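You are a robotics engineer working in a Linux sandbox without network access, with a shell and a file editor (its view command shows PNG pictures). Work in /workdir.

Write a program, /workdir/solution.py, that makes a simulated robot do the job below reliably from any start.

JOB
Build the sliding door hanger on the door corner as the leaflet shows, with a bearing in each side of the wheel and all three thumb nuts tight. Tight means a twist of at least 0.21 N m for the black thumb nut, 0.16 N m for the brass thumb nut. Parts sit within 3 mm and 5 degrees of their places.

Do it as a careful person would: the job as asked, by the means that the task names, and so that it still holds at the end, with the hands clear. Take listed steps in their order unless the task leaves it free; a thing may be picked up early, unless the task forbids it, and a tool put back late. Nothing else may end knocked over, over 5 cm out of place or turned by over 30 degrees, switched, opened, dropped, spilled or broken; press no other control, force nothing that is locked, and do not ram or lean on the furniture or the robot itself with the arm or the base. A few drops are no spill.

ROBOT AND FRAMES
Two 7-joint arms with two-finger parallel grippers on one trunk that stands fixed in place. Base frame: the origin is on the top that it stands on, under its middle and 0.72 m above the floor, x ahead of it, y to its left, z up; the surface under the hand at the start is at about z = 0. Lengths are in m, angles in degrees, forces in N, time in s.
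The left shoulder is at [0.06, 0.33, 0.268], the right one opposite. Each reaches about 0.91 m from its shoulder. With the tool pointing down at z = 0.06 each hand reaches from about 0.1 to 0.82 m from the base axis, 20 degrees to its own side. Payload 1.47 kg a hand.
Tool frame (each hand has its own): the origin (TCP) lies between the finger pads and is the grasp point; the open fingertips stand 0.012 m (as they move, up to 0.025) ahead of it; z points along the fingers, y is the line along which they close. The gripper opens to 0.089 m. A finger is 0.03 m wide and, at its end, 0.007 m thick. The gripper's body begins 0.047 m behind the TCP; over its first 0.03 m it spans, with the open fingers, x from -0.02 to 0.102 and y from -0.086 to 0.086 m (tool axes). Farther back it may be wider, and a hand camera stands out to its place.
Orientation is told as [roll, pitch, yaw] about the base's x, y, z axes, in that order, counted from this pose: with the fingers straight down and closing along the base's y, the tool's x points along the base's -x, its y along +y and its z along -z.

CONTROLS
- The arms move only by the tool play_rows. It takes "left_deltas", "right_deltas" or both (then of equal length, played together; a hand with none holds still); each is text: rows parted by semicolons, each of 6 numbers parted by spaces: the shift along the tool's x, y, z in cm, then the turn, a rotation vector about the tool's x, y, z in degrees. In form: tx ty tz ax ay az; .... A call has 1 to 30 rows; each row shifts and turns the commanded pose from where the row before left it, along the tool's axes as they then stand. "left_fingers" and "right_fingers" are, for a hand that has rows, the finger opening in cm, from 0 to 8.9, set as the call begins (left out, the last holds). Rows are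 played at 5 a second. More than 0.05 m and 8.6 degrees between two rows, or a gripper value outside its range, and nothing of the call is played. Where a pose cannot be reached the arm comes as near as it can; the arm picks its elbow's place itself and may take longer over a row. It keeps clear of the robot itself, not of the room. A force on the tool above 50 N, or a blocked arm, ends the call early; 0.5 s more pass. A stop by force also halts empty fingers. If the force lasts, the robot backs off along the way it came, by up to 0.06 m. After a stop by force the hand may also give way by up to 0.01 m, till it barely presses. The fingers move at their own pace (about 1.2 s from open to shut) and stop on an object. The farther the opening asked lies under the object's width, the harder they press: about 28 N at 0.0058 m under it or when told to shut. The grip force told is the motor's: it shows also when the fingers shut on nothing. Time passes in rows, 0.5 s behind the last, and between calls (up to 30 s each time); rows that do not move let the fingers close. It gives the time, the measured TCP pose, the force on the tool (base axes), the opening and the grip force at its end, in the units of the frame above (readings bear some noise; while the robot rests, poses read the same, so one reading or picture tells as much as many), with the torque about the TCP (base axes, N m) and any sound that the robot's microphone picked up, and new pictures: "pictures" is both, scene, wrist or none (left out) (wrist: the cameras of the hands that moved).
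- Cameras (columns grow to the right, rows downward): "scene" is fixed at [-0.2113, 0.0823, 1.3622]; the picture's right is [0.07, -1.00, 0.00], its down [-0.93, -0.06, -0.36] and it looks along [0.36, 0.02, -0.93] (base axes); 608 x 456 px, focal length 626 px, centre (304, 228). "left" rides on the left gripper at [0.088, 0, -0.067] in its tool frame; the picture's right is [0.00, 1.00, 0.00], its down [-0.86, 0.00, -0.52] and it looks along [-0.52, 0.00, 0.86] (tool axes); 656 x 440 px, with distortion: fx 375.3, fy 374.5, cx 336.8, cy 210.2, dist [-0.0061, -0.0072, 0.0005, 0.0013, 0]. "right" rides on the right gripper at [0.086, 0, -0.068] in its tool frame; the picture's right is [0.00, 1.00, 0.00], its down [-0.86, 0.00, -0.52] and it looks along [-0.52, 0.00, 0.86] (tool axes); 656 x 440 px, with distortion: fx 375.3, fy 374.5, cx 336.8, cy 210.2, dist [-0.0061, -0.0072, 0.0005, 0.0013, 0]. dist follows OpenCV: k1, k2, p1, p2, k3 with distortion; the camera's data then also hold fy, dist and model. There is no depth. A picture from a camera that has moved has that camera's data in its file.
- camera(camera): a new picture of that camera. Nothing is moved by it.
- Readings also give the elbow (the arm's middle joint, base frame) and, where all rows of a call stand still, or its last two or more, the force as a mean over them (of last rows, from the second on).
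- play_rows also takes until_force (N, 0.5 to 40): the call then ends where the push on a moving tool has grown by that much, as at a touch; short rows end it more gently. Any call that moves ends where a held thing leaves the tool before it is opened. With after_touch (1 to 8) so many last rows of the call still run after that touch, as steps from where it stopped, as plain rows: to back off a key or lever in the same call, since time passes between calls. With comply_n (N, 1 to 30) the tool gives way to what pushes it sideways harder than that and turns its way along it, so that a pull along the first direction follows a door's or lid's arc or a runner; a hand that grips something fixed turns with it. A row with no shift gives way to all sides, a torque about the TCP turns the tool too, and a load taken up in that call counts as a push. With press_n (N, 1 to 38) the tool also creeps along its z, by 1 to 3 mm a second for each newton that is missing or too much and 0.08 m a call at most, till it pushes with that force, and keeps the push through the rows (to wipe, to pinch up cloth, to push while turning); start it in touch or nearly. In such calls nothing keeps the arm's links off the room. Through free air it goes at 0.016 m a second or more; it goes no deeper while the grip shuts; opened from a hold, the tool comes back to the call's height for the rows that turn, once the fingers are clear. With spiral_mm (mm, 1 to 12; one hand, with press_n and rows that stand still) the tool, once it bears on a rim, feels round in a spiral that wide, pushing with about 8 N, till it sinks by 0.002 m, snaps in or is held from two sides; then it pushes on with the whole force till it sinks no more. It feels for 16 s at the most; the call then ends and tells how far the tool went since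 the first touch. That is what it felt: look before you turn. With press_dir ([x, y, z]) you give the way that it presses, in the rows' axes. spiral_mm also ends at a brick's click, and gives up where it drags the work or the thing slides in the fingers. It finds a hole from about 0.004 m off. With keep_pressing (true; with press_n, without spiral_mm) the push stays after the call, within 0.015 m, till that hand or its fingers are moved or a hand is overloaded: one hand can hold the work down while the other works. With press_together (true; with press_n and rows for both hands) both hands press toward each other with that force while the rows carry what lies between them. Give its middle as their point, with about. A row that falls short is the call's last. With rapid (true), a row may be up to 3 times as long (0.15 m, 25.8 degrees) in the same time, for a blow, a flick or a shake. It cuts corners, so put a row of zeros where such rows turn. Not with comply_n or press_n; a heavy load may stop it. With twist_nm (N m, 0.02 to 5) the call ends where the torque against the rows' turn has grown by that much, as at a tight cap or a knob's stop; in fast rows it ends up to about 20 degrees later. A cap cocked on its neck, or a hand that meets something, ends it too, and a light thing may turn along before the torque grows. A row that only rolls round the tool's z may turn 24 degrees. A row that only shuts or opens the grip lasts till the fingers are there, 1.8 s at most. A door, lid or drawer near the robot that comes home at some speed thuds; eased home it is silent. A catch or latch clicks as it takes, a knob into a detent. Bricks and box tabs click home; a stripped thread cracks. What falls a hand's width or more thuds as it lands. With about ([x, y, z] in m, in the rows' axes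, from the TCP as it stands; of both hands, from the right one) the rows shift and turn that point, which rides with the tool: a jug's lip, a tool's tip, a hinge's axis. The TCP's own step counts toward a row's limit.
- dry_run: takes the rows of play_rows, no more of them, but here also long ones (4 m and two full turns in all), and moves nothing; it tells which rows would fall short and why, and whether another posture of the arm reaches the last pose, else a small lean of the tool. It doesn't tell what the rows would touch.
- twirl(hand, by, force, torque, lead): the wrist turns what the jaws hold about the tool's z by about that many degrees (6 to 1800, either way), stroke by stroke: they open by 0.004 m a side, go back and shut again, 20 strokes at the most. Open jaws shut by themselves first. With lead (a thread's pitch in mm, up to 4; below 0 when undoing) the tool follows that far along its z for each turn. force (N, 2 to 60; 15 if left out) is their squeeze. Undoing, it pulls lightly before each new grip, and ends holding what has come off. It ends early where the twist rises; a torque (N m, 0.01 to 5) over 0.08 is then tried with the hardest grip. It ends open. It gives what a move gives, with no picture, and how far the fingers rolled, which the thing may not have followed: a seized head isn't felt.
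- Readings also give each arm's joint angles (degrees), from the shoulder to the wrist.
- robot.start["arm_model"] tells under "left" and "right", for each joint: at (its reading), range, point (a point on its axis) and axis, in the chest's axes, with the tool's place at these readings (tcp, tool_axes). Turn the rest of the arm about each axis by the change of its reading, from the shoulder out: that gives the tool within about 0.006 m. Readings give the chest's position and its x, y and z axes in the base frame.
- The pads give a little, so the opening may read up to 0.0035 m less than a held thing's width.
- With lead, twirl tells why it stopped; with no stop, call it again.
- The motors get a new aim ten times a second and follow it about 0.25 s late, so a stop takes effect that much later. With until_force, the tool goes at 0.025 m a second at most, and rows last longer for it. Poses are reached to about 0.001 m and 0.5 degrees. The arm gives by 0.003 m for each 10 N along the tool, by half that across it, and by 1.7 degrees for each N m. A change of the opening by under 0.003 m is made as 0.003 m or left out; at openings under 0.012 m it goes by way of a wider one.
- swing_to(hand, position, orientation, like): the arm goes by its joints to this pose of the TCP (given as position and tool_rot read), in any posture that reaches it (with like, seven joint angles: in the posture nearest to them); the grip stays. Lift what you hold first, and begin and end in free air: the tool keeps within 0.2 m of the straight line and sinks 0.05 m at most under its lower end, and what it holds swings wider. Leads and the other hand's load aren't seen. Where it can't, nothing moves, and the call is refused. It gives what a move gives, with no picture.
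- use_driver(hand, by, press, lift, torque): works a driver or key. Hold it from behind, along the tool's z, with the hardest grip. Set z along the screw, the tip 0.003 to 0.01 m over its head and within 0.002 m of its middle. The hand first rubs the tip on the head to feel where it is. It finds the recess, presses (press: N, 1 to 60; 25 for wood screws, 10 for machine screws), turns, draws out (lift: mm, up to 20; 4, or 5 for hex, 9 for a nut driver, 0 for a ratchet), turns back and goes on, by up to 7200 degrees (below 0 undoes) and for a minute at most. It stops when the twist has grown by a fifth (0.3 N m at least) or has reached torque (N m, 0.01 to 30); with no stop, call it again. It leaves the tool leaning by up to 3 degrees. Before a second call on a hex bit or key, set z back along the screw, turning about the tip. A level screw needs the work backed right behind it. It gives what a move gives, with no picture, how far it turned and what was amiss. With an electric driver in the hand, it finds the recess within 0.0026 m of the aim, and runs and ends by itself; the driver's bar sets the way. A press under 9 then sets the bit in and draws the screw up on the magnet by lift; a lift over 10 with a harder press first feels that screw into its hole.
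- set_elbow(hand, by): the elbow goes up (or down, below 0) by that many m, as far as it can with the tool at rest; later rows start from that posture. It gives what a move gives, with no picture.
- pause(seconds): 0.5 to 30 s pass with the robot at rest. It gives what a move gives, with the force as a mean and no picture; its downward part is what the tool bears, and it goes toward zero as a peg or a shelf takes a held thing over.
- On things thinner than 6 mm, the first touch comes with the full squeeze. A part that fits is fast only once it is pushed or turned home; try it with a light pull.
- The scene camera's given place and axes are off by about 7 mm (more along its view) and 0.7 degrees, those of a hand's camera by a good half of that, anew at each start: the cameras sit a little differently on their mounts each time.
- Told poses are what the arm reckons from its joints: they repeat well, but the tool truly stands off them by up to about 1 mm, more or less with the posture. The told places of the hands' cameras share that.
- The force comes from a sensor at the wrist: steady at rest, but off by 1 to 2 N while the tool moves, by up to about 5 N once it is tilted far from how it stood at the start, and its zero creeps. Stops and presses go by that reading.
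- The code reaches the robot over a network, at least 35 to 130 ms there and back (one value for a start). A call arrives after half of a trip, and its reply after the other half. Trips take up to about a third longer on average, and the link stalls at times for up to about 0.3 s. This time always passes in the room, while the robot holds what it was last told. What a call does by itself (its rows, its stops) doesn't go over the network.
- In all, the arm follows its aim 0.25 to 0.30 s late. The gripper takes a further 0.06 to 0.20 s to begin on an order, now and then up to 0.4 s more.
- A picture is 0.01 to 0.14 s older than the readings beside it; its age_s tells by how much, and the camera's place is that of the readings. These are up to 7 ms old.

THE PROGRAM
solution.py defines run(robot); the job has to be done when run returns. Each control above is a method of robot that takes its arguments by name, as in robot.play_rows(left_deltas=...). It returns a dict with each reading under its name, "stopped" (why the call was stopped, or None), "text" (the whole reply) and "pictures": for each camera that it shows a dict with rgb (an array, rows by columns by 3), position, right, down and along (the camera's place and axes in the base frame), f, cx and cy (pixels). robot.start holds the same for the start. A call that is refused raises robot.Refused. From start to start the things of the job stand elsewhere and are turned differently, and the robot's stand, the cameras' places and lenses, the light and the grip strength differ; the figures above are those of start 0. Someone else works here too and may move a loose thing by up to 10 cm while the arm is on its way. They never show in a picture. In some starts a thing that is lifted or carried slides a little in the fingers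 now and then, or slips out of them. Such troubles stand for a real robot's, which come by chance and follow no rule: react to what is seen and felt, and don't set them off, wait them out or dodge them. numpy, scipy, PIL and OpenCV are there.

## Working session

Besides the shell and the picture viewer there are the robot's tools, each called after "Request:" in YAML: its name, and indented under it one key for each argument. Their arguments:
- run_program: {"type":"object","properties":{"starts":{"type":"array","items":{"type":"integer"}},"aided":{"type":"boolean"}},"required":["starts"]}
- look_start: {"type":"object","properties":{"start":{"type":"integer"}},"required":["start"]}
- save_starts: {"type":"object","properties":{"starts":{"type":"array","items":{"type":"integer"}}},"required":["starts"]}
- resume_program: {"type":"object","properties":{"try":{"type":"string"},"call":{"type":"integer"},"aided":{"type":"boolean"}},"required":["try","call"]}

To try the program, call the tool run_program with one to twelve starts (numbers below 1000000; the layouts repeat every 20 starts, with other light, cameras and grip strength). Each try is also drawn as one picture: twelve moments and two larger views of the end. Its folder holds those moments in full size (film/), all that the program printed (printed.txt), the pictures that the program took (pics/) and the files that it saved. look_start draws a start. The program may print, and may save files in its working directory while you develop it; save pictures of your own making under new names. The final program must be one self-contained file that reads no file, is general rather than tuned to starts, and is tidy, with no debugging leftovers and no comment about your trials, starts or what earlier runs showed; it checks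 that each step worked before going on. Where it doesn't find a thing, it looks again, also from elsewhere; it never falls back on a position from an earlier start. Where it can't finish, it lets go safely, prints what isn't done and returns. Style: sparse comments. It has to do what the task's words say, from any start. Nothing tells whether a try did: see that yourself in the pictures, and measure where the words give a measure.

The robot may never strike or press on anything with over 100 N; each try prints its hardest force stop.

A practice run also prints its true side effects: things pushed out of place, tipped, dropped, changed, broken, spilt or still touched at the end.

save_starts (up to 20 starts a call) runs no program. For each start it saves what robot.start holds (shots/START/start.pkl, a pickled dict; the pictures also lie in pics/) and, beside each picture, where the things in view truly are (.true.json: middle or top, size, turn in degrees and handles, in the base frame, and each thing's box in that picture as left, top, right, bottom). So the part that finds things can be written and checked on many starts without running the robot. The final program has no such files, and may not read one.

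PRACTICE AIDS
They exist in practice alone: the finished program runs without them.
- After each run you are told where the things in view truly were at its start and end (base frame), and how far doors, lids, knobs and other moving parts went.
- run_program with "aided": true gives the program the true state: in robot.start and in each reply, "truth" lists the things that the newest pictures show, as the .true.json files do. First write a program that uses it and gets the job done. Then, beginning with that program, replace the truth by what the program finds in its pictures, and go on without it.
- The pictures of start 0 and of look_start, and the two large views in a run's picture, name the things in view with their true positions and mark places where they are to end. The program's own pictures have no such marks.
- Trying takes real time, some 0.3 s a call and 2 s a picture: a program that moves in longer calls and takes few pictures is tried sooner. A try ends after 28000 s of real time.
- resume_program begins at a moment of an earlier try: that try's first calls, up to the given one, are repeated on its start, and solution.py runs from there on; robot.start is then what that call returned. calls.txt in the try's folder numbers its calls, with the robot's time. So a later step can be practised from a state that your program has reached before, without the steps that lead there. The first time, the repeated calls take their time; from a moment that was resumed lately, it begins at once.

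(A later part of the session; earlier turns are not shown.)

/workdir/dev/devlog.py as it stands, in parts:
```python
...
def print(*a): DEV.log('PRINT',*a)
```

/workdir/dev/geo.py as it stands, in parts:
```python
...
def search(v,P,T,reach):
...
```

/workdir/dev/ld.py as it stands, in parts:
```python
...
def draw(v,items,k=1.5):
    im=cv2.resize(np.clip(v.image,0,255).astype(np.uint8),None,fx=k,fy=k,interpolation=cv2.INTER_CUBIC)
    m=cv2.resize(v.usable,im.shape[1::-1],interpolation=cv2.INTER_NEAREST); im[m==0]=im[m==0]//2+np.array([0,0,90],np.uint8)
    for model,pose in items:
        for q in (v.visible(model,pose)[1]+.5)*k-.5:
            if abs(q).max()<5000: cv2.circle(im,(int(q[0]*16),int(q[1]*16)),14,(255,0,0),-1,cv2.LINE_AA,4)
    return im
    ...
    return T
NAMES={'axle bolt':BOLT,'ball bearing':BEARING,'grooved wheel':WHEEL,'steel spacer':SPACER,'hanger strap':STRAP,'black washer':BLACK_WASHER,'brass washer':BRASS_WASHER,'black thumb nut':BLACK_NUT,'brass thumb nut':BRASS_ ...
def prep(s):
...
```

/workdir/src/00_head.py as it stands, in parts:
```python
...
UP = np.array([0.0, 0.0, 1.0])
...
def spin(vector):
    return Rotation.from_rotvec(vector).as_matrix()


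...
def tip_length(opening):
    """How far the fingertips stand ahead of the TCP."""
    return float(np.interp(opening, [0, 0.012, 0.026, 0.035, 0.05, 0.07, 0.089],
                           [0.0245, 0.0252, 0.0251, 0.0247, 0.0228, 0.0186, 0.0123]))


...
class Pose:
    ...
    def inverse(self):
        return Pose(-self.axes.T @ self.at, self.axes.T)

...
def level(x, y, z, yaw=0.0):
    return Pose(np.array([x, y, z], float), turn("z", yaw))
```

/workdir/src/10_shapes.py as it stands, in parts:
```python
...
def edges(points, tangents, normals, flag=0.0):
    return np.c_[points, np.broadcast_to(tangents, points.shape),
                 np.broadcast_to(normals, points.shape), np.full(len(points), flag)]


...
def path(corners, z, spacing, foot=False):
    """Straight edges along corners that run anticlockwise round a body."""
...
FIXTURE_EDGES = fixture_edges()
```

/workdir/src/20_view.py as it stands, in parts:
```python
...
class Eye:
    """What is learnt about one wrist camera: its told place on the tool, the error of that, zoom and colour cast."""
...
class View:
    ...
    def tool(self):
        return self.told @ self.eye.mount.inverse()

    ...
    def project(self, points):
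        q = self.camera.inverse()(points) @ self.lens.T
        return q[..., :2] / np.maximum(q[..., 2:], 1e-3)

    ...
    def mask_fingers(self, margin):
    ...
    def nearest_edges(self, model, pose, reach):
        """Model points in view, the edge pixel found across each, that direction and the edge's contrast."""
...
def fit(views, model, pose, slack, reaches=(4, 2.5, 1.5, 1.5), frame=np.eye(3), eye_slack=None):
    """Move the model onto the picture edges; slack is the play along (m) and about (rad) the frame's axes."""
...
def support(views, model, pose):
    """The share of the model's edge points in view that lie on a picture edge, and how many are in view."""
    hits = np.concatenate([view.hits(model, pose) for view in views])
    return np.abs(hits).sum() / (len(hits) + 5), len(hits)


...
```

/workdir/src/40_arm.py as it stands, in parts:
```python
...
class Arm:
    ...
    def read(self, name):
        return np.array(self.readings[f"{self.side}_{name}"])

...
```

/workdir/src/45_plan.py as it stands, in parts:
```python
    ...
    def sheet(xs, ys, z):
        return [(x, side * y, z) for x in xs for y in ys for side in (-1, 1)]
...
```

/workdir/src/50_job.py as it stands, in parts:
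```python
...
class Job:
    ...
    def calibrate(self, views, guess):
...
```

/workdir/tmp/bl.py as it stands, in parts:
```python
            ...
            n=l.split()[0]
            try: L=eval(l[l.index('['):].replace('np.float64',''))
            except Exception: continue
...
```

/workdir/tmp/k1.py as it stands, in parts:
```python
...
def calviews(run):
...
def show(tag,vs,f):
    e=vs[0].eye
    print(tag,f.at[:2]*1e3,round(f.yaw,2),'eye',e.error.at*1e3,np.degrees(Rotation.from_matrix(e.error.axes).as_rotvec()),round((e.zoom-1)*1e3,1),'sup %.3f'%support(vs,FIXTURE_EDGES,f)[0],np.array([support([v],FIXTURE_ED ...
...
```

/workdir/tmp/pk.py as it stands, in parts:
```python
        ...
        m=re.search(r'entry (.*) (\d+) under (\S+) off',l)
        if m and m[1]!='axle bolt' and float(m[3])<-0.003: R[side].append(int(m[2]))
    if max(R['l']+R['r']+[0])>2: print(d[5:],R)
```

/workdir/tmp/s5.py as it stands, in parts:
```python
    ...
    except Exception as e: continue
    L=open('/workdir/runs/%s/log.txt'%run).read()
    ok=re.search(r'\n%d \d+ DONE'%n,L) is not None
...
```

View /workdir/tmp/a.png

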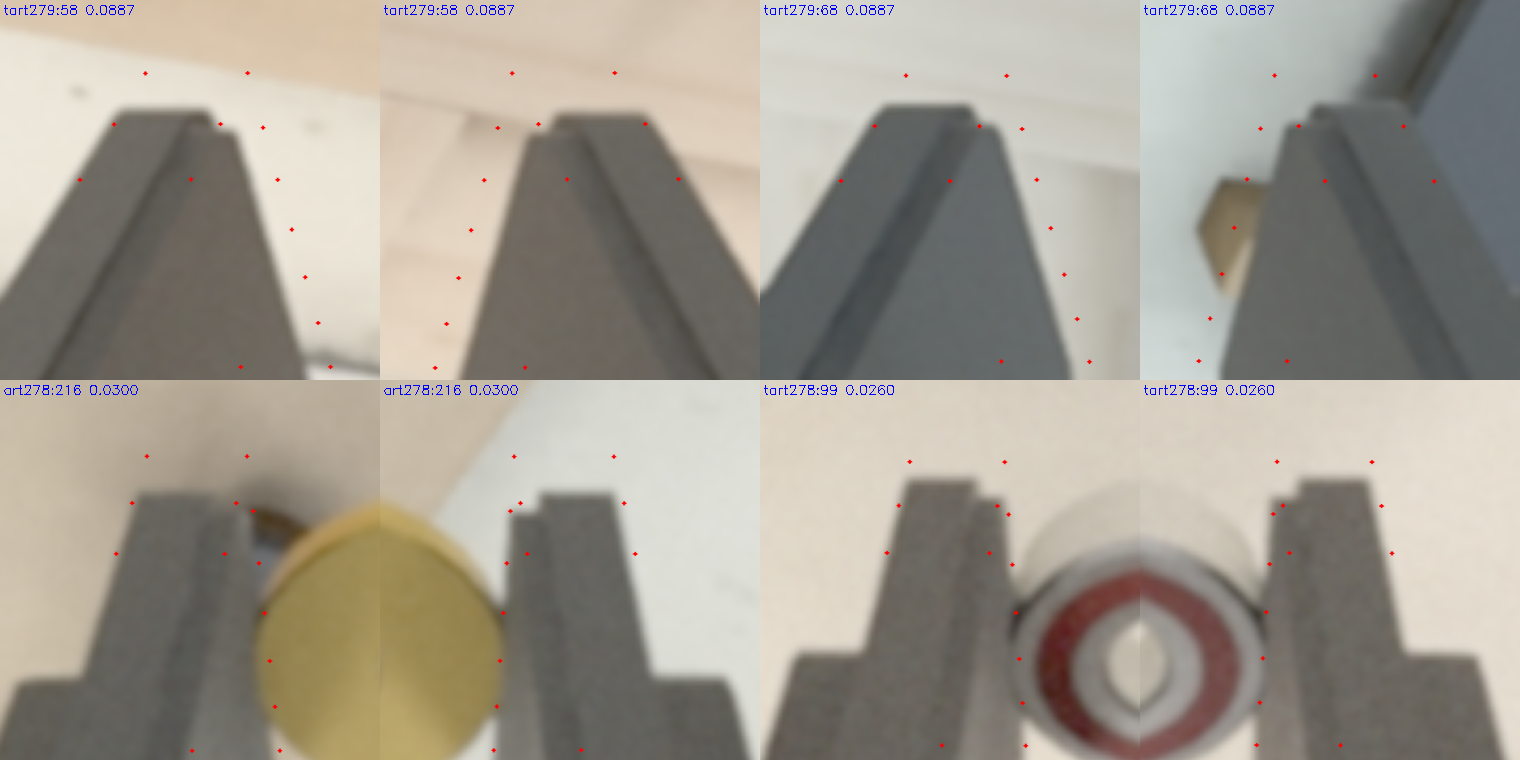

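```bash
cd /workdir; cat > tmp/k2.py <<'EOF'
exec(open('/workdir/tmp/k1.py').read())
import re
PECKS = sorted(((0.0007 * (i + j % 2 / 2), 0.0006 * j, 0.0) for i in range(-6, 6) for j in range(-2, 3)),key=lambda offset: np.hypot(offset[0], 2.1 * offset[1]))[:36]
def outcome(run):
    R={'l':[],'r':[]}; Z={'l':[],'r':[]}; side=None
    for l in open('/workdir/runs/%s/log.txt'%run):
        w=l.split()
        if len(w)>3 and w[2]=='cmd': side=w[3]
        m=re.search(r'entry (.*) (\d+) under (\S+) off \[(\S+) (\S+)\]',l)
        if m and m[1]!='axle bolt' and float(m[3])<-0.003: R[side].append(PECKS[int(m[2])][0]*1e3)
        m=re.search(r'seated (.*) v\d+ score (\S+) moved \[\S+ \S+ (\S+)\]',l)
        if m and float(m[2])>0.45: Z[side].append(float(m[3])-{'axle bolt':-1.1,'bearing':.55,'wheel':-.7,'spacer':-.3,'brass washer':.6,'black thumb nut':-.45,'brass thumb nut':1.1}.get(m[1],0))
    return R,Z
def measure(vs):
    out=[]
    for v in vs:
        v.usable[:]=1; o=0.0887; tip=tip_length(o); row=[]
        for side in (-1,1):
            M=[edges(np.array([(0.012,side*(o/2+y),tip) for y in (0.0045,0.0055,0.0065,0.0075)]),[0,1,0],[1,0,0]),
               edges(np.array([(0.012,side*(o/2+0.0085),tip-z) for z in np.arange(0.002,0.012,0.002)]),[0,0,1],[1,0,0]),
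               edges(np.array([(x,side*(o/2+0.002),tip) for x in np.arange(-0.008,0.0081,0.002)]),[1,0,0],[0,0,-1])]
            for m,ax in zip(M,([1,0,0],[0,side,0],[0,side,0])):
                v.fixture=None
                p,f,ac,c=v.nearest_edges(m,v.tool,9)
                d=((v.project(p+1e-3*v.tool.axes@np.array(ax,float))-v.project(p))*ac).sum(1)
                row.append(np.median(((f-v.project(p))*ac).sum(1)/d))
        out.append(row)
    return np.median(out,0),np.median(abs(out-np.median(out,0)),0)
if sys.argv[0].endswith('k2.py'):
  rows=[]
  for d in sorted(glob.glob('/workdir/runs/034_*')+glob.glob('/workdir/runs/038_*')+glob.glob('/workdir/runs/04[02]_*')):
    run=d.split('/')[-1]; V,F=calviews(run); R,Z=outcome(run)
    for h in V:
        m,s=measure(V[h][-8:]); rows.append((h[0],run[-3:],(m[0]+m[3])/2,(m[1]+m[4])/2,(m[2]+m[5])/2,(m[4]-m[1]+m[5]-m[2])/4,s.max(),np.mean(R[h[0]] or [np.nan]),np.mean(Z[h[0]] or [np.nan])))
  pickle.dump(rows,open('tmp/k2.pkl','wb'))
  for h in 'lr':
    A=np.array([r[2:] for r in rows if r[0]==h]); print(h,'mean',np.nanmean(A,0),'sd',np.nanstd(A,0)); ok=~np.isnan(A).any(1); print(np.corrcoef(A[ok].T)[[5,6]])
    S=sorted([r for r in rows if r[0]==h],key=lambda r:r[2])
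    for r in S[:7]+S[-4:]: print(r[1],np.array(r[2:]))
    print('pecky',[(r[1],round(r[2],1),round(r[7],1)) for r in S if abs(r[7])>0.2])
EOF
time python tmp/k2.py 2>&1 | sed 's/np.float64//g' | tail -40
```

```text
l mean [ 0.82  1.51 -0.48  0.06  0.02  0.13  0.11] sd [0.48 0.19 0.29 0.16 0.01 0.19 0.65]
[[-0.32 -0.08  0.3   0.07  0.11  1.    0.18]
 [-0.59  0.04  0.59 -0.26  0.11  0.18  1.  ]]
278 [-1.05  1.54  0.7  -0.28  0.03  0.    2.56]
279 [-0.37  1.2  -0.02  0.07  0.03  0.7   0.56]
273 [-0.12  1.27 -0.18 -0.17  0.02  0.14  0.71]
266 [ 0.26  1.27 -0.23 -0.03  0.02  0.   -0.57]
204 [ 0.33  1.17 -0.45  0.21  0.02  0.   -0.65]
264 [ 0.34  1.37 -0.3  -0.03  0.02  0.23  0.11]
309 [ 0.39  1.61 -0.1   0.23  0.03  0.   -0.01]
231 [ 1.41  1.45 -0.87  0.07  0.02  0.    0.07]
263 [ 1.41  1.37 -0.87  0.05  0.02  0.   -0.17]
202 [ 1.42  1.76 -0.71  0.08  0.02  0.    0.1 ]
277 [ 1.43  1.62 -0.74 -0.01  0.01  0.   -0.33]
pecky [('279', (-0.4), (0.7)), ('264', (0.3), (0.2)), ('260', (0.4), (0.6)), ('262', (0.6), (0.5)), ('195', (0.7), (0.2)), ('194', (0.7), (0.5)), ('226', (0.8), (0.4)), ('261', (0.8), (0.2)), ('212', (0.9), (0.2)), ('190', (1.0), (0.3))]
r mean [ 0.97  1.6  -0.51  0.07  0.02 -0.    0.04] sd [0.42 0.23 0.29 0.17 0.02 0.09 0.26]
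[[-0.16 -0.    0.13 -0.3  -0.32  1.    0.13]
 [-0.16  0.04  0.19  0.06 -0.13  0.13  1.  ]]
270 [ 0.07  1.77  0.18  0.25  0.01  0.   -0.1 ]
261 [ 0.08  2.05  0.31 -0.02  0.02  0.    0.6 ]
228 [0.23 1.78 0.05 0.14 0.01 0.14 0.31]
233 [ 0.23  1.42 -0.11 -0.15  0.02   nan   nan]
193 [ 0.27  1.43 -0.16 -0.17  0.02  0.   -0.22]
279 [ 0.49  1.28 -0.39  0.05  0.01  0.    0.17]
231 [ 0.53  1.83 -0.13  0.1   0.02  0.    0.3 ]
194 [ 1.59  1.61 -0.8   0.24  0.06  0.    0.04]
309 [ 1.61  1.31 -1.    0.21  0.02 -0.12 -0.15]
202 [ 1.66  1.97 -0.8   0.09  0.04  0.   -0.23]
196 [ 1.86  2.04 -0.83 -0.04  0.01  0.    0.02]
pecky [('225', (0.5), (0.4)), ('272', (0.7), (-0.2)), ('274', (1.0), (-0.2))]
real	0m24.794s
user	0m27.031s
sys	0m1.228s
```

Request:
save_starts:
  starts: [327,329]

```text
shots/327: start.pkl, pics/000_scene.true.json, pics/000_right.true.json, pics/000_left.true.json
shots/329: start.pkl, pics/000_scene.true.json, pics/000_right.true.json, pics/000_left.true.json
```

```bash
cd /workdir; grep -n "def learn_cast" -A12 src/30_find.py; grep -n "def find_fixture" -A14 src/30_find.py; python - <<'EOF'
import pickle,glob,numpy as np
np.set_printoptions(precision=4,suppress=True)
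for d in ['042_start278','042_start279','040_start260']:
    S=pickle.load(open('runs/%s/state00.pkl'%d,'rb'))
    for h in S['arms']: print(d,h,S['arms'][h]['mount'][0],S['arms'][h]['mount'][1][:,2])
EOF
```

```text
10:def learn_cast(views):
11-    """Take the table top as neutral."""
12-    grid = Map(0.1, 0.62, -0.62, 0.62, 0.01).xy.reshape(-1, 2)
13-    samples = []
14-    for view in views:
15-        pixels = view.project(np.c_[grid, np.zeros(len(grid))])
16-        seen = (view.sample(view.usable, pixels, False) > 0) & (view.sample(view.image, pixels)[:, 1] > 80)
17-        samples.append(view.sample(np.dstack(view.chroma()), pixels)[seen])
18-    samples = np.vstack(samples)
19-    views[0].eye.cast += np.median(samples[samples.sum(1) < np.median(samples.sum(1))], axis=0)
20-
21-
22-def find_fixture(views):
22:def find_fixture(views):
23-    """A rough pose of the fixture: of the wooden patches of its size, the one that shows its edges best."""
24-    table, (x0, x1, y0, y1) = Map(cell=0.004), BOARD
25-    bars = table.find_bars(table.blend(views, "wood", 0.025), ((x1 - x0) / 2, (y1 - y0) / 2), 0.016, range(-40, 41, 2))
26-    guesses = [scan(views, FIXTURE_EDGES, middle @ level(0, 0, 0, yaw) @ level(-(x0 + x1) / 2, -(y0 + y1) / 2, 0),
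27-                    lattice(0.016, 0.004), 4.0) for middle in bars for yaw in (-4, -2, 0, 2, 4)]
28-    return max(guesses, key=lambda guess: guess[0])[1]
29-
30-
31-def calibrate(views, fixture):
32-    """Fit the fixture and this camera's seat together."""
33-    for view in views:
34-        view.fixture = fixture
35-    return fit(views, FIXTURE_EDGES, fixture, [0.01, 0.01, 0, 0, 0, 0.03], (14, 12, 10, 8, 6, 5, 4, 3, 2, 2, 1.5),
36-               eye_slack=[0.004, 0.004, 0.008] + [0.008] * 3 + [0.004])
042_start278 right [ 0.0867 -0.0001 -0.0672] [-0.5173 -0.0001  0.8558]
042_start278 left [ 0.0866 -0.     -0.0675] [-0.5174  0.0001  0.8557]
042_start279 right [ 0.0865 -0.0001 -0.0672] [-0.5172  0.0005  0.8559]
042_start279 left [ 0.0865 -0.0001 -0.0675] [-0.5166 -0.      0.8562]
040_start260 right [ 0.0865  0.     -0.0673] [-0.5173  0.0006  0.8558]
040_start260 left [ 0.0865  0.0001 -0.0675] [-0.5168  0.0001  0.8561]
```

```bash
cd /workdir; cat > tmp/k3.py <<'EOF'
exec(open('/workdir/tmp/k2.py').read())
import json
S0=pickle.load(open('/workdir/runs/042_start279/state00.pkl','rb'))
AX={0:(.4,.025),1:(.4,-.075),2:(.3,.025),3:(.4,-.075),4:(.4,-.075),5:(.4,-.175),6:(.35,-.125),7:(.4,.025),8:(.4,-.075),9:(.35,-.125),10:(.35,-.225),11:(.35,-.075),12:(.3,-.025),13:(.35,-.125),14:(.3,-.125),15:(.35,-.125),16:(.3,-.125),17:(.4,-.175),18:(.35,-.225),19:(.4,-.075)}
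def finalview(f,eye,opening=0.0887):
    m=json.load(open(f)); m['rgb']=cv2.imread(f[:-4]+'png')[...,::-1].copy(); return View(m,eye,opening)
def finalviews(run):
    P=sorted(glob.glob('/workdir/runs/%s/pics/*.json'%run),key=lambda f:int(os.path.basename(f).split('_')[0])); P=[f for f in P if int(os.path.basename(f).split('_')[0])>2][:30]
    V={}
    for h in ('left','right'):
        eye=Eye(Pose(*S0['arms'][h]['mount'])); V[h]=[finalview(f,eye) for f in P if h in f]
    return V
if sys.argv[0].endswith('k3.py'):
  for s in map(int,sys.argv[1:]):
    V=finalviews('043_start%d'%s)
    for h,vs in V.items():
        f=calibrate(vs[:-4],level(*AX[s%20],0)); [v.mask_fingers(0.003) for v in vs]; f=calibrate(vs,f); e=vs[0].eye
        sup=support(vs,FIXTURE_EDGES,f)[0]; m,_=measure(vs[-8:])
        print(s,h[0],(f.at[:2]-AX[s%20])*1e3,round(f.yaw,2),'eye',e.error.at*1e3,round((e.zoom-1)*1e3,1),'sup %.2f'%sup,'finger x %.2f y %.2f'%((m[0]+m[3])/2-0.9,(m[4]-m[1]+m[5]-m[2])/4))
EOF
time python tmp/k3.py $(seq 320 331)
```

```text
320 l [0.52 0.01] 0.01 eye [1.53 1.34 0.61] 0.7 sup 0.71 finger x 0.20 y -0.24
320 r [ 0.29 -0.16] -0.0 eye [1.42 0.4  2.85] 0.5 sup 0.73 finger x 0.89 y -0.19
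321 l [-0.21 -1.35] -0.15 eye [ 1.51  5.35 -5.09] 2.8 sup 0.70 finger x 0.03 y -0.13
321 r [ 0.05 -0.35] 0.06 eye [-1.65  1.73  5.74] 1.1 sup 0.69 finger x 0.29 y 0.06
322 l [-0.73 -0.44] -0.06 eye [-0.18 -2.22 -0.3 ] -0.2 sup 0.65 finger x 0.23 y 0.13
322 r [0.35 0.04] 0.08 eye [ 2.29  1.5  -3.7 ] 1.1 sup 0.68 finger x 0.01 y 0.02
323 l [ 0.65 -0.03] 0.07 eye [ 0.27  7.34 -7.1 ] 1.3 sup 0.66 finger x -2.04 y 0.08
323 r [-0.6   0.63] 0.19 eye [-3.57  2.52 -4.08] -0.5 sup 0.67 finger x 0.46 y 0.10
324 l [-0.85 -0.6 ] 0.03 eye [ 6.38  3.14 -2.88] 1.1 sup 0.67 finger x -0.33 y -0.14
324 r [-0.6   1.17] 0.01 eye [ 1.   -1.78 -6.66] 1.0 sup 0.72 finger x 0.07 y -0.05
325 l [1.21 0.62] 0.05 eye [-3.92  1.88 -7.72] -1.0 sup 0.71 finger x -0.05 y 0.07
325 r [0.91 1.15] 0.03 eye [-1.32  0.75  2.69] -0.8 sup 0.68 finger x 0.61 y -0.26
326 l [-0.05  0.9 ] 0.07 eye [-2.23 -1.55 -6.55] 1.8 sup 0.72 finger x -0.16 y 0.27
326 r [ 0.29 -0.52] 0.07 eye [-2.7  -0.76  4.22] 0.8 sup 0.67 finger x -0.10 y 0.35
327 l [-1.33 -2.04] -0.06 eye [  0.01  -2.56 -11.35] 10.6 sup 0.45 finger x 0.58 y 0.05
327 r [ 0.16 -0.85] -0.17 eye [0.29 1.48 8.59] 1.5 sup 0.66 finger x -0.13 y -0.23
328 l [-0.28  0.46] 0.04 eye [ 3.89 -2.32  6.4 ] 0.2 sup 0.71 finger x -0.09 y -0.10
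328 r [0.8  0.47] 0.05 eye [-1.02  4.16  7.77] 1.9 sup 0.64 finger x 0.22 y 0.09
329 l [ 0.34 -1.25] 0.06 eye [-1.23  0.76 -7.72] 3.6 sup 0.56 finger x -0.99 y 0.38
329 r [ 1.14 -0.05] 0.02 eye [2.21 6.13 6.02] -3.0 sup 0.68 finger x -0.66 y -0.23
330 l [0.83 0.8 ] 0.11 eye [ 1.95 -0.84  2.47] -3.1 sup 0.63 finger x 0.73 y 0.03
330 r [-1.47 -0.77] -0.04 eye [-1.3  -2.22 -5.22] 4.5 sup 0.66 finger x -0.58 y 0.03
331 l [ 1.37 -0.39] -0.03 eye [-2.51 -4.04 -4.6 ] -3.6 sup 0.69 finger x 1.09 y 0.08
331 r [-0.19 -0.34] 0.04 eye [ 5.32  0.46 -2.04] 2.1 sup 0.69 finger x -0.26 y -0.28
real	0m11.115s
user	0m12.065s
sys	0m0.346s
```

```bash
cd /workdir; cat > tmp/k4.py <<'EOF'
exec(open('/workdir/tmp/k3.py').read())
for s in (327,329):
    vs=finalviews('043_start%d'%s)['left']; eye=vs[0].eye; print(vs[0].told_lens.ravel())
    f=calibrate(vs[:-4],level(*AX[s%20],0)); show('first',vs,f); f=calibrate(vs,f); show('second',vs,f)
    if s==327: sheet([draw(vs[k],[(FIXTURE_EDGES,f)],1.3) for k in (-1,-3,5,7)],2)
    for k in range(3): f=calibrate(vs,f); show('more',vs,f)
    for dz in (-0.008,0,0.008):
        eye.error=level(0,0,dz); eye.zoom=1; f=calibrate(vs,level(*AX[s%20],0)); show('dz',vs,f)
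    eye.error=level(0,0,0); eye.zoom=1; f=calibrate(vs[-4:],level(*AX[s%20],0)); show('close',vs,f)
    f=calibrate(vs,f); show('then',vs,f)
EOF
python tmp/k4.py && echo ok; cat runs/043_start327/pics/060_left.json
```

```text
[375.3   0.  336.8   0.  374.5 210.2   0.    0.    1. ]
first [398.06  21.36] -0.43 eye [-3.06  5.32 -7.43] [ 0.99 -0.11  0.11] 1.3 sup 0.390 [0.33 0.23 0.68 0.71 0.56 0.6  0.39 0.27 0.28 0.41 0.   0.25 0.11 0.24 0.17]
second [398.74  22.95] -0.02 eye [  0.03  -2.45 -11.54] [-0.3  -0.52 -0.47] 11.8 sup 0.453 [0.66 0.09 0.56 0.25 0.25 0.6  0.53 0.58 0.33 0.72 0.   0.24 0.32 0.47 0.41]
more [398.78  23.01] 0.01 eye [ -0.01  -2.51 -11.83] [-0.31 -0.51 -0.49] 13.1 sup 0.453 [0.65 0.06 0.56 0.27 0.24 0.58 0.52 0.59 0.33 0.72 0.   0.24 0.32 0.47 0.42]
more [398.77  23.  ] 0.01 eye [  0.01  -2.45 -11.92] [-0.3  -0.51 -0.49] 13.3 sup 0.454 [0.65 0.07 0.56 0.27 0.25 0.58 0.52 0.59 0.33 0.72 0.   0.24 0.32 0.46 0.43]
more [398.79  22.99] 0.02 eye [  0.01  -2.42 -11.94] [-0.29 -0.51 -0.49] 13.4 sup 0.453 [0.65 0.06 0.56 0.26 0.25 0.58 0.52 0.59 0.33 0.72 0.   0.24 0.32 0.46 0.43]
dz [398.79  23.01] 0.01 eye [  0.01  -2.54 -11.37] [-0.31 -0.52 -0.49] 11.4 sup 0.451 [0.56 0.07 0.55 0.26 0.24 0.58 0.53 0.59 0.33 0.72 0.   0.24 0.31 0.48 0.42]
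dz [398.79  23.02] 0.0 eye [  0.05  -2.6  -11.25] [-0.32 -0.52 -0.49] 11.1 sup 0.450 [0.56 0.08 0.55 0.26 0.24 0.57 0.53 0.59 0.33 0.73 0.   0.24 0.31 0.49 0.41]
dz [398.77  23.02] -0.0 eye [  0.05  -2.62 -11.19] [-0.33 -0.52 -0.48] 10.9 sup 0.450 [0.56 0.08 0.55 0.25 0.24 0.58 0.53 0.59 0.33 0.73 0.   0.24 0.3  0.48 0.41]
close [399.54  23.59] -0.2 eye [-1.19 -3.79 -7.18] [-0.57 -0.49 -0.19] -1.0 sup 0.348 [0.37 0.02 0.13 0.12 0.1  0.34 0.58 0.36 0.25 0.39 0.   0.28 0.39 0.56 0.58]
then [398.79  23.03] 0.0 eye [  0.06  -2.64 -11.22] [-0.33 -0.52 -0.49] 11.0 sup 0.451 [0.65 0.08 0.55 0.27 0.24 0.56 0.53 0.59 0.32 0.72 0.   0.24 0.31 0.49 0.4 ]
[375.3   0.  336.8   0.  374.5 210.2   0.    0.    1. ]
first [ 349.23 -126.62] -0.19 eye [-1.69  0.7  -6.39] [ 0.28 -0.04  0.24] -0.2 sup 0.503 [0.   0.   0.76 0.73 0.7  0.67 0.55 0.54 0.42 0.46 0.7  0.41 0.2  0.18 0.27]
second [ 350.49 -126.25] 0.13 eye [-1.2   0.73 -7.62] [ 0.3  -0.02  0.01] 3.8 sup 0.553 [0.   0.   0.44 0.55 0.67 0.75 0.69 0.46 0.46 0.44 0.66 0.6  0.4  0.4  0.44]
more [ 350.3  -126.22] 0.07 eye [-1.12  0.79 -8.39] [ 0.31 -0.06  0.06] 5.8 sup 0.558 [0.   0.   0.53 0.57 0.68 0.75 0.7  0.44 0.46 0.48 0.65 0.6  0.43 0.35 0.44]
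more [ 350.29 -126.23] 0.07 eye [-1.08  0.81 -8.54] [ 0.3  -0.06  0.06] 6.3 sup 0.559 [0.   0.   0.53 0.56 0.68 0.75 0.7  0.45 0.45 0.48 0.64 0.6  0.44 0.35 0.45]
more [ 350.27 -126.24] 0.07 eye [-1.06  0.84 -8.59] [ 0.31 -0.07  0.06] 6.4 sup 0.561 [0.   0.   0.54 0.57 0.69 0.75 0.7  0.45 0.45 0.48 0.64 0.59 0.45 0.35 0.45]
dz [ 350.45 -126.16] 0.11 eye [-1.21  0.72 -7.42] [ 0.31 -0.04  0.04] 3.1 sup 0.554 [0.   0.   0.5  0.55 0.68 0.74 0.69 0.43 0.47 0.45 0.65 0.61 0.41 0.38 0.42]
dz [ 350.46 -126.09] 0.12 eye [-1.33  0.63 -7.54] [ 0.29 -0.02  0.04] 3.7 sup 0.547 [0.   0.   0.51 0.55 0.64 0.74 0.69 0.42 0.48 0.46 0.64 0.61 0.42 0.37 0.42]
dz [ 350.5  -126.03] 0.13 eye [-1.46  0.55 -7.37] [ 0.27 -0.    0.04] 3.4 sup 0.543 [0.   0.   0.51 0.55 0.61 0.74 0.68 0.42 0.49 0.46 0.64 0.62 0.41 0.37 0.41]
close [ 350.74 -124.45] 0.23 eye [-1.67 -1.14 -6.26] [-0.11 -0.03 -0.04] -0.7 sup 0.465 [0.   0.   0.46 0.21 0.42 0.43 0.36 0.35 0.55 0.32 0.38 0.34 0.68 0.5  0.65]
then [ 350.5  -126.13] 0.13 eye [-1.32  0.63 -7.26] [ 0.29 -0.02  0.04] 2.9 sup 0.548 [0.   0.   0.5  0.55 0.64 0.74 0.69 0.44 0.48 0.45 0.65 0.61 0.41 0.37 0.42]
okcat: runs/043_start327/pics/060_left.json: No such file or directory
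```

```bash
cd /workdir; cat > tmp/k5.py <<'EOF'
exec(open('/workdir/tmp/k3.py').read())
for s,h in ((327,'left'),(329,'left'),(327,'right')):
    vs=finalviews('043_start%d'%s)[h]; eye=vs[0].eye; T=level(*AX[s%20],0)
    f=calibrate(vs[:-4],T); f=calibrate(vs,f); show('second',vs,f); eye.zoom=1
    for v in vs:
        if support([v],FIXTURE_EDGES,f)[1]<60: continue
        g=fit([v],FIXTURE_EDGES,f,[0.003,0.003,0.003,0.005,0.005,0.005],(6,5,4,3,2,2,1.5))
        c=v.tool@T@g.inverse()@v.tool.inverse()
        d=T@g.inverse()
        print('  tool',v.tool.at*1e3//1,round(v.tool.yaw),'sup %.2f'%support([v],FIXTURE_EDGES,g)[0],'fixture seen off',(g([0,.1,.03])-T([0,.1,.03]))*1e3,np.degrees(Rotation.from_matrix(g.axes).as_rotvec()))
EOF
python tmp/k5.py | cut -c1-150; cd runs/043_start327/pics; for f in $(ls *left.json | sort -n | head -18); do python -c "
import json;print('$f',json.load(open('$f')).get('age_s'),end='; ')"; done
```

```text
second [398.74  22.95] -0.02 eye [  0.03  -2.45 -11.54] [-0.3  -0.52 -0.47] 11.8 sup 0.453 [0.66 0.09 0.56 0.25 0.25 0.6  0.53 0.58 0.33 0.72 0.   0.2
  tool [320. 420. 299.] -116 sup 0.74 fixture seen off [ 0.4 -1.2  3.9] [-0.3   0.13 -0.03]
  tool [320. 420. 299.] -26 sup 0.55 fixture seen off [-1.56  2.29 11.16] [-1.5   0.01 -0.29]
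  tool [339. 110. 300.] -83 sup 0.64 fixture seen off [-2.3  -2.56  3.16] [-0.55  0.25 -0.19]
  tool [339. 111. 300.] -174 sup 0.73 fixture seen off [ 0.11 -1.87  1.95] [-0.2   0.11 -0.13]
  tool [339. 110. 300.] -263 sup 0.66 fixture seen off [-0.41 -2.81  1.29] [ 0.01 -0.01 -0.03]
  tool [339. 110. 300.] 7 sup 0.70 fixture seen off [-3.06 -2.27  1.7 ] [-0.72  0.14 -0.07]
  tool [470.  80. 300.] -211 sup 0.63 fixture seen off [ 0.29 -0.04  2.84] [ 0.12 -0.06 -0.12]
  tool [230. 130. 298.] -260 sup 0.79 fixture seen off [-0.47 -3.1   1.27] [ 0.07  0.16 -0.14]
  tool [399.  91. 160.] -95 sup 0.73 fixture seen off [ 0.49 -0.8   3.69] [-0.81  0.42 -0.2 ]
  tool [399.  92. 160.] -175 sup 0.69 fixture seen off [ 1.79 -2.48  3.67] [-0.17  0.28 -0.08]
  tool [399.  92. 160.] -255 sup 0.73 fixture seen off [-0.26 -3.3   3.26] [-0.17 -0.23  0.  ]
  tool [399.  92. 160.] 25 sup 0.71 fixture seen off [-2.52 -1.02  2.61] [-0.76 -0.    0.08]
second [ 350.49 -126.25] 0.13 eye [-1.2   0.73 -7.62] [ 0.3  -0.02  0.01] 3.8 sup 0.553 [0.   0.   0.44 0.55 0.67 0.75 0.69 0.46 0.46 0.44 0.66 0.6  0
  tool [319. 420. 300.] -116 sup 0.79 fixture seen off [ 1.46 -0.55  0.33] [ 0.08 -0.12  0.01]
  tool [319. 420. 300.] -26 sup 0.80 fixture seen off [ 0.53 -1.36  1.  ] [-0.19  0.   -0.16]
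  tool [339. 110. 300.] -83 sup 0.78 fixture seen off [ 0.37 -0.8   1.45] [-0.17 -0.09 -0.02]
  tool [339. 110. 299.] -173 sup 0.78 fixture seen off [ 0.95 -1.03  1.08] [-0.27 -0.35  0.13]
  tool [339. 110. 300.] -263 sup 0.74 fixture seen off [-0.   -1.32 -0.78] [0.08 0.05 0.04]
  tool [339. 110. 299.] 7 sup 0.69 fixture seen off [-1.1  -1.46  2.01] [-0.59  0.25  0.07]
  tool [468.  79. 300.] -211 sup 0.74 fixture seen off [ 0.19 -0.47  0.43] [-0.19 -0.34  0.08]
  tool [349. -57. 159.] -113 sup 0.71 fixture seen off [ 0.68 -0.25  1.43] [-0.18 -0.26  0.15]
  tool [349. -57. 159.] -193 sup 0.69 fixture seen off [ 0.62 -0.11  1.31] [-0.14 -0.25  0.2 ]
  tool [349. -57. 159.] 87 sup 0.71 fixture seen off [0.38 0.31 1.02] [-0.44 -0.19  0.14]
  tool [349. -56. 159.] 7 sup 0.74 fixture seen off [-0.11  1.17  0.32] [-0.38  0.26  0.15]
second [400.16  24.14] -0.18 eye [0.28 1.5  8.6 ] [-0.27 -0.04  0.23] 1.6 sup 0.671 [0.22 0.4  0.   0.   0.7  0.   0.77 0.68 0.66 0.   0.59 0.66 0.63 
  tool [ 339. -111.  298.] -7 sup 0.73 fixture seen off [ 0.14 -0.76  0.09] [ 0.06  0.07 -0.14]
  tool [ 339. -111.  299.] -187 sup 0.79 fixture seen off [ 0.66 -0.8   0.03] [-0.03  0.12 -0.22]
  tool [ 339. -111.  299.] 84 sup 0.71 fixture seen off [ 0.69 -0.41 -0.23] [ 0.1   0.04 -0.1 ]
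  tool [470. -81. 299.] -149 sup 0.71 fixture seen off [ 0.64 -0.59  0.  ] [ 0.04 -0.03 -0.11]
  tool [399.  92. 159.] -9 sup 0.71 fixture seen off [ 0.41 -0.68 -0.24] [-0.18  0.01 -0.16]
  tool [399.  93. 159.] -89 sup 0.70 fixture seen off [ 0.45 -0.75  0.36] [-0.14  0.06 -0.26]
  tool [399.  92. 159.] -169 sup 0.71 fixture seen off [ 0.73 -0.91  0.63] [-0.11 -0.16 -0.12]
  tool [399.  92. 160.] -249 sup 0.71 fixture seen off [ 0.78 -1.03  0.39] [-0.12  0.1  -0.21]
000_left.json 0.03; 002_left.json 0.05; 035_left.json 0.044; 038_left.json 0.038; 040_left.json 0.041; 042_left.json 0.035; 045_left.json 0.026; 047_left.json 0.03; 049_left.json 0.024; 052_left.json 0.05; 054_left.json 0.049; 057_left.json 0.028; 059_left.json 0.022; 062_left.json 0.036; 064_left.json 0.03; 066_left.json 0.044; 068_left.json 0.048; 215_left.json 0.032; 
```

```bash
cd /workdir; cat > tmp/k6.py <<'EOF'
exec(open('/workdir/tmp/k3.py').read())
from scipy.optimize import least_squares
def P6(x): return Pose(np.array(x[:3])*1e-3,spin(np.radians(x[3:6])))
for s,h in ((327,'left'),(329,'left'),(323,'left')):
    vs=finalviews('043_start%d'%s)[h]; eye=vs[0].eye; T=level(*AX[s%20],0)
    f=calibrate(vs[:-4],T); f=calibrate(vs,f); D=[]
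    for v in vs:
        if support([v],FIXTURE_EDGES,f)[1]<100: continue
        g=fit([v],FIXTURE_EDGES,f,[0.003,0.003,0.003,0.005,0.005,0.005],(6,5,4,3,2,2,1.5))
        p,fo,ac,c=v.nearest_edges(FIXTURE_EDGES,g,1.5); k=(c>0.06)&(np.linalg.norm(fo-v.project(p),axis=1)<1)
        D.append((v,g.inverse()(p[k]),fo[k],ac[k]))
    def res(x,mode,split=False):
        eye.error=P6(x); eye.zoom=1+x[6]*1e-3; F=T@P6(x[7:13]*([1,1,0,0,0,1] if mode==0 else [1,1,1,0,0,1] if mode==1 else 1)); out=[]
        for v,p,fo,ac in D: out.append(((v.project(F(p))-fo)*ac).sum(1))
        return out if split else np.r_[np.concatenate(out),x*0.01]
    for mode in (0,1,2):
        x=least_squares(res,np.zeros(13),args=(mode,)).x; r=res(x,mode,True)
        print(s,mode,'eye',x[:7],'fix',x[7:],'rms',np.array([a.std() for a in r]),'finger %.2f'%(measure(vs[-4:])[0][[0,3]].mean()-.9))
        for v in vs: v.fixture=f; v.mask_fingers(0.003)
    for v,p,fo,ac in D:
        F=T@P6(x[7:13]); y=least_squares(lambda y:np.r_[((v.project(F(p)+np.r_[y[:2]*1e-3,0]+np.cross(UP*np.radians(y[2]),F(p)-v.tool.at))-fo)*ac).sum(1)],np.zeros(3))
        print('   ',v.tool.at*1e3//1,round(v.tool.yaw),y.x,'%.2f'%y.fun.std())
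EOF
python tmp/k6.py | cut -c1-210
```

```text
327 0 eye [-2.22 -1.13 -9.81  0.09 -0.16 -0.21  8.08] fix [-1.   -2.25  0.    0.    0.   -0.12] rms [0.56 1.57 1.3  0.61 1.05 1.75 1.56 1.7  1.15 1.49 1.39 1.27] finger 0.18
327 1 eye [ -3.01  29.13 -59.57   0.09  -0.05  -0.22   7.75] fix [-0.96 -2.09 58.29 -0.    0.   -0.09] rms [0.82 1.32 1.54 0.6  0.79 1.57 1.57 1.73 1.12 1.56 1.32 1.46] finger -0.97
327 2 eye [ -3.03  30.78 -62.48   0.12  -0.05  -0.21   8.74] fix [-1.01 -2.23 61.91 -0.49 -0.01 -0.12] rms [0.91 1.28 1.55 0.46 0.66 1.6  1.52 1.49 0.83 1.08 1.12 1.54] finger -1.08
    [320. 420. 299.] -116 [ 1.1  -0.9  -0.01] 0.31
    [320. 420. 299.] -26 [ 1.68 -2.35 -0.07] 0.25
    [339. 110. 300.] -83 [-1.35 -1.24 -0.15] 0.46
    [339. 111. 300.] -174 [ 0.06  0.08 -0.01] 0.46
    [339. 110. 300.] -263 [-0.01 -0.65  0.02] 0.52
    [339. 110. 300.] 7 [-1.8   0.32 -0.08] 0.76
    [470.  80. 300.] -211 [0.5  2.12 0.03] 0.46
    [230. 130. 298.] -260 [-0.95 -1.9   0.11] 0.53
    [399.  91. 160.] -95 [ 0.24 -0.71  0.04] 0.51
    [399.  92. 160.] -175 [ 0.69  0.03 -0.04] 0.74
    [399.  92. 160.] -255 [0.8  0.47 0.05] 0.49
    [399.  92. 160.] 25 [-0.14  1.32  0.12] 0.62
329 0 eye [-2.42  0.14 -8.26  0.26  0.19 -0.03  9.09] fix [ 0.72 -0.21  0.    0.    0.    0.23] rms [0.91 0.68 1.01 0.46 0.67 0.93 1.03 1.37] finger -0.27
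329 1 eye [  -3.13  104.24 -178.03    0.46    0.08    0.16    2.14] fix [  0.53   0.01 200.09   0.     0.     0.03] rms [0.56 0.76 0.87 0.49 0.7  0.95 0.95 1.29] finger -0.23
329 2 eye [  -3.02  102.28 -174.86    0.45    0.06    0.16    1.42] fix [  0.56  -0.06 196.72  -0.24  -0.3   -0.  ] rms [0.6  0.72 0.87 0.38 0.5  0.83 0.69 1.34] finger 0.52
    [339. 110. 300.] -83 [ 0.13 -0.61 -0.12] 0.39
    [339. 110. 299.] -173 [-0.07 -0.84  0.04] 0.37
    [339. 110. 299.] 7 [ 0.22 -0.91 -0.01] 0.53
    [468.  79. 300.] -211 [-0.14 -0.2  -0.05] 0.34
    [349. -57. 159.] -113 [ 0.12 -0.14  0.1 ] 0.45
    [349. -57. 159.] -193 [0.29 0.43 0.11] 0.47
    [349. -57. 159.] 87 [ 0.38  0.21 -0.02] 0.56
    [349. -56. 159.] 7 [-0.38  0.88  0.01] 0.80
323 0 eye [ 0.22  7.17 -6.96  0.02 -0.11  0.36  1.32] fix [0.63 0.02 0.   0.   0.   0.05] rms [0.27 0.4  0.81 0.37 0.52 0.49 0.52 0.45 0.51] finger -1.85
323 1 eye [ 0.22  7.37 -7.3   0.02 -0.11  0.36  1.31] fix [0.63 0.02 0.4  0.   0.   0.05] rms [0.27 0.4  0.8  0.37 0.52 0.49 0.52 0.45 0.51] finger -2.20
323 2 eye [  0.12  11.69 -14.47   0.01  -0.1    0.37   0.87] fix [ 0.63 -0.01  9.   -0.13 -0.09  0.03] rms [0.3  0.39 0.77 0.37 0.5  0.39 0.47 0.41 0.51] finger -1.08
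    [319. 420. 298.] -26 [ 0.28 -0.2  -0.06] 0.26
    [338. 111. 299.] -84 [ 0.06 -0.11  0.05] 0.37
    [340. 110. 298.] -173 [-0.02 -0.49  0.1 ] 0.66
    [338. 110. 298.] 7 [ 0.16 -0.16 -0.01] 0.34
    [471.  79. 299.] -211 [ 0.43  0.   -0.16] 0.34
    [399.  -4. 158.] -105 [-0.13 -0.15 -0.  ] 0.37
    [401.  -5. 158.] -184 [-0.14  0.16  0.03] 0.37
    [400.  -7. 158.] -265 [ 0.04 -0.31  0.01] 0.31
    [398.  -5. 158.] 16 [-0.08  0.31  0.01] 0.34
```

```bash
cd /workdir; cat > tmp/k7.py <<'EOF'
exec(open('/workdir/tmp/k3.py').read())
runs=[d.split('/')[-1] for d in sorted(glob.glob('/workdir/runs/034_*')+glob.glob('/workdir/runs/04[023]_*'))][int(sys.argv[1])::2]
out=[]
for run in runs:
    s=int(run[-3:]); V=finalviews(run)
    for h,vs in V.items():
        if len(vs)!=15: continue
        e=vs[0].eye; T=level(*np.round(np.array(AX[s%20]),3),0)
        if run<'043': T=level(*(np.round((pickle.load(open('/workdir/runs/%s/state00.pkl'%run,'rb'))['fixture'][0][:2]-[0,.025])/0.05)*0.05+[0,.025]),0)
        def remask():
            for v in vs: v.fixture=T; v.mask_fingers(0.003)
        f=calibrate(vs[:-4],T); first=support(vs[:-4],FIXTURE_EDGES,f)[0]; remask(); f=calibrate(vs,f); keep=e.error,e.zoom; R={}
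        def note(tag,f):
            sup=support(vs[-4:],FIXTURE_EDGES,f)[0]; m=measure(vs[-4:])[0]; remask()
            R[tag]=np.r_[(f([0,.1,0])-T([0,.1,0]))[:2]*1e3,f.yaw,(m[0]+m[3])/2-0.9,(m[4]-m[1]+m[5]-m[2])/4,(e.zoom-1)*1e3,sup]; e.error,e.zoom=keep
        note('all',f)
        note('close',calibrate(vs[-4:],f))
        e.zoom=1; note('close z1',fit(vs[-4:],FIXTURE_EDGES,f,[0.01,0.01,0,0,0,0.03],(8,6,5,4,3,2,2,1.5),eye_slack=[0.004,0.004,0.008]+[0.008]*3+[0]))
        e.zoom=1; note('all z1',fit(vs,FIXTURE_EDGES,f,[0.01,0.01,0,0,0,0.03],(8,6,5,4,3,2,2,1.5),eye_slack=[0.004,0.004,0.008]+[0.008]*3+[0]))
        note('x4',calibrate(vs+3*vs[-4:],f))
        wrong=[]
        for g in (level(0.02,0,0),level(0,-0.03,0),level(0,0.35,0)):
            e.error,e.zoom=level(0,0,0),1; wrong.append(support(vs[:-4],FIXTURE_EDGES,calibrate(vs[:-4],T@g))[0])
        out.append((run,h,first,wrong,R))
pickle.dump(out,open('tmp/k7_%s.pkl'%sys.argv[1],'wb'))
EOF
(OMP_NUM_THREADS=1 python tmp/k7.py 0 & OMP_NUM_THREADS=1 python tmp/k7.py 1; wait) 2>&1 | tail -5; python - <<'EOF'
import pickle,numpy as np
np.set_printoptions(precision=2,suppress=True,linewidth=200)
O=pickle.load(open('/workdir/tmp/k7_0.pkl','rb'))+pickle.load(open('/workdir/tmp/k7_1.pkl','rb'))
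print(len(O),'first',np.sort([o[2] for o in O])[:8]); W=np.array([o[3] for o in O]); print('wrong',[np.percentile(W[:,k],[50,90,97,100]) for k in range(3)])
for tag in O[0][4]:
    for h in ('left','right'):
        A=np.array([o[4][tag] for o in O if o[1]==h]); print('%-9s'%tag,h[0],'mean',A.mean(0),'sd',A.std(0),'max',abs(A).max(0))
for o in O:
    if o[1]=='left' and o[0][-3:] in('327','329','278','279','260'): print(o[0],{k:str(v[:4]) for k,v in o[4].items() if k in('all','close','close z1')})
EOF
grep -h " spiral " runs/03[4-9]*/log.txt runs/04*/log.txt | grep -v "axle" | cut -c1-100
```

```text
92 first [0.48 0.63 0.64 0.65 0.65 0.65 0.66 0.66]
wrong [array([0.28, 0.68, 0.7 , 0.74]), array([0.33, 0.35, 0.36, 0.37]), array([0.13, 0.25, 0.3 , 0.32])]
all       l mean [-0.01 -0.01  0.04 -0.14  0.03  1.33  0.66] sd [0.53 0.73 0.06 0.6  0.17 2.8  0.06] max [ 1.43  2.05  0.19  2.04  0.6  10.63  0.72]
all       r mean [ 0.06  0.12  0.04 -0.09  0.03  1.26  0.68] sd [0.58 0.61 0.06 0.54 0.2  2.06 0.03] max [1.39 1.85 0.19 1.98 0.46 4.47 0.73]
close     l mean [0.04 0.1  0.04 0.05 0.06 2.25 0.68] sd [0.48 0.68 0.08 0.62 0.19 2.05 0.04] max [1.42 2.21 0.25 2.3  0.56 6.93 0.73]
close     r mean [ 0.08  0.11  0.03 -0.11  0.03  2.38  0.69] sd [0.58 0.56 0.07 0.53 0.19 2.25 0.02] max [1.28 1.66 0.2  2.22 0.51 7.71 0.73]
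close z1  l mean [0.04 0.1  0.04 0.08 0.07 0.   0.68] sd [0.48 0.68 0.08 0.62 0.19 0.   0.04] max [1.42 2.18 0.24 2.47 0.6  0.   0.73]
close z1  r mean [ 0.09  0.11  0.03 -0.07  0.02  0.    0.69] sd [0.57 0.56 0.07 0.53 0.19 0.   0.02] max [1.29 1.65 0.2  2.25 0.5  0.   0.73]
all z1    l mean [ 0.01 -0.01  0.04 -0.06  0.03  0.    0.66] sd [0.52 0.73 0.06 0.63 0.18 0.   0.06] max [1.37 2.03 0.19 2.01 0.57 0.   0.72]
all z1    r mean [ 0.07  0.13  0.03 -0.01  0.03  0.    0.67] sd [0.57 0.61 0.06 0.5  0.19 0.   0.03] max [1.38 1.9  0.19 2.01 0.44 0.   0.73]
x4        l mean [0.02 0.08 0.05 0.   0.02 1.25 0.68] sd [0.5  0.69 0.07 0.68 0.17 2.52 0.05] max [1.4  2.18 0.25 2.25 0.65 7.76 0.73]
x4        r mean [ 0.07  0.11  0.03 -0.1   0.01  1.24  0.68] sd [0.58 0.58 0.06 0.54 0.2  2.32 0.02] max [1.33 1.73 0.18 1.96 0.45 5.4  0.73]
040_start260 {'all': '[-0.38 -0.37  0.05 -0.49]', 'close': '[-0.36 -0.27  0.02 -0.22]', 'close z1': '[-0.36 -0.27  0.03 -0.21]'}
042_start278 {'all': '[-0.13  2.05  0.19 -1.94]', 'close': '[-0.12  2.21  0.15 -1.9 ]', 'close z1': '[-0.12  2.18  0.16 -1.79]'}
042_start279 {'all': '[-0.68  0.73  0.08 -1.26]', 'close': '[-0.71  1.16  0.14 -0.77]', 'close z1': '[-0.7   1.15  0.14 -0.7 ]'}
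043_start327 {'all': '[-1.24 -2.04 -0.06  0.58]', 'close': '[-0.17 -1.37 -0.09  2.3 ]', 'close z1': '[-0.11 -1.4  -0.1   2.47]'}
043_start329 {'all': '[ 0.23 -1.25  0.06 -0.99]', 'close': '[0.33 0.54 0.17 0.46]', 'close z1': '[0.33 0.53 0.18 0.5 ]'}
675 1642 spiral brass thumb nut under -0.0039 off [0.0025 -0.0015]
```

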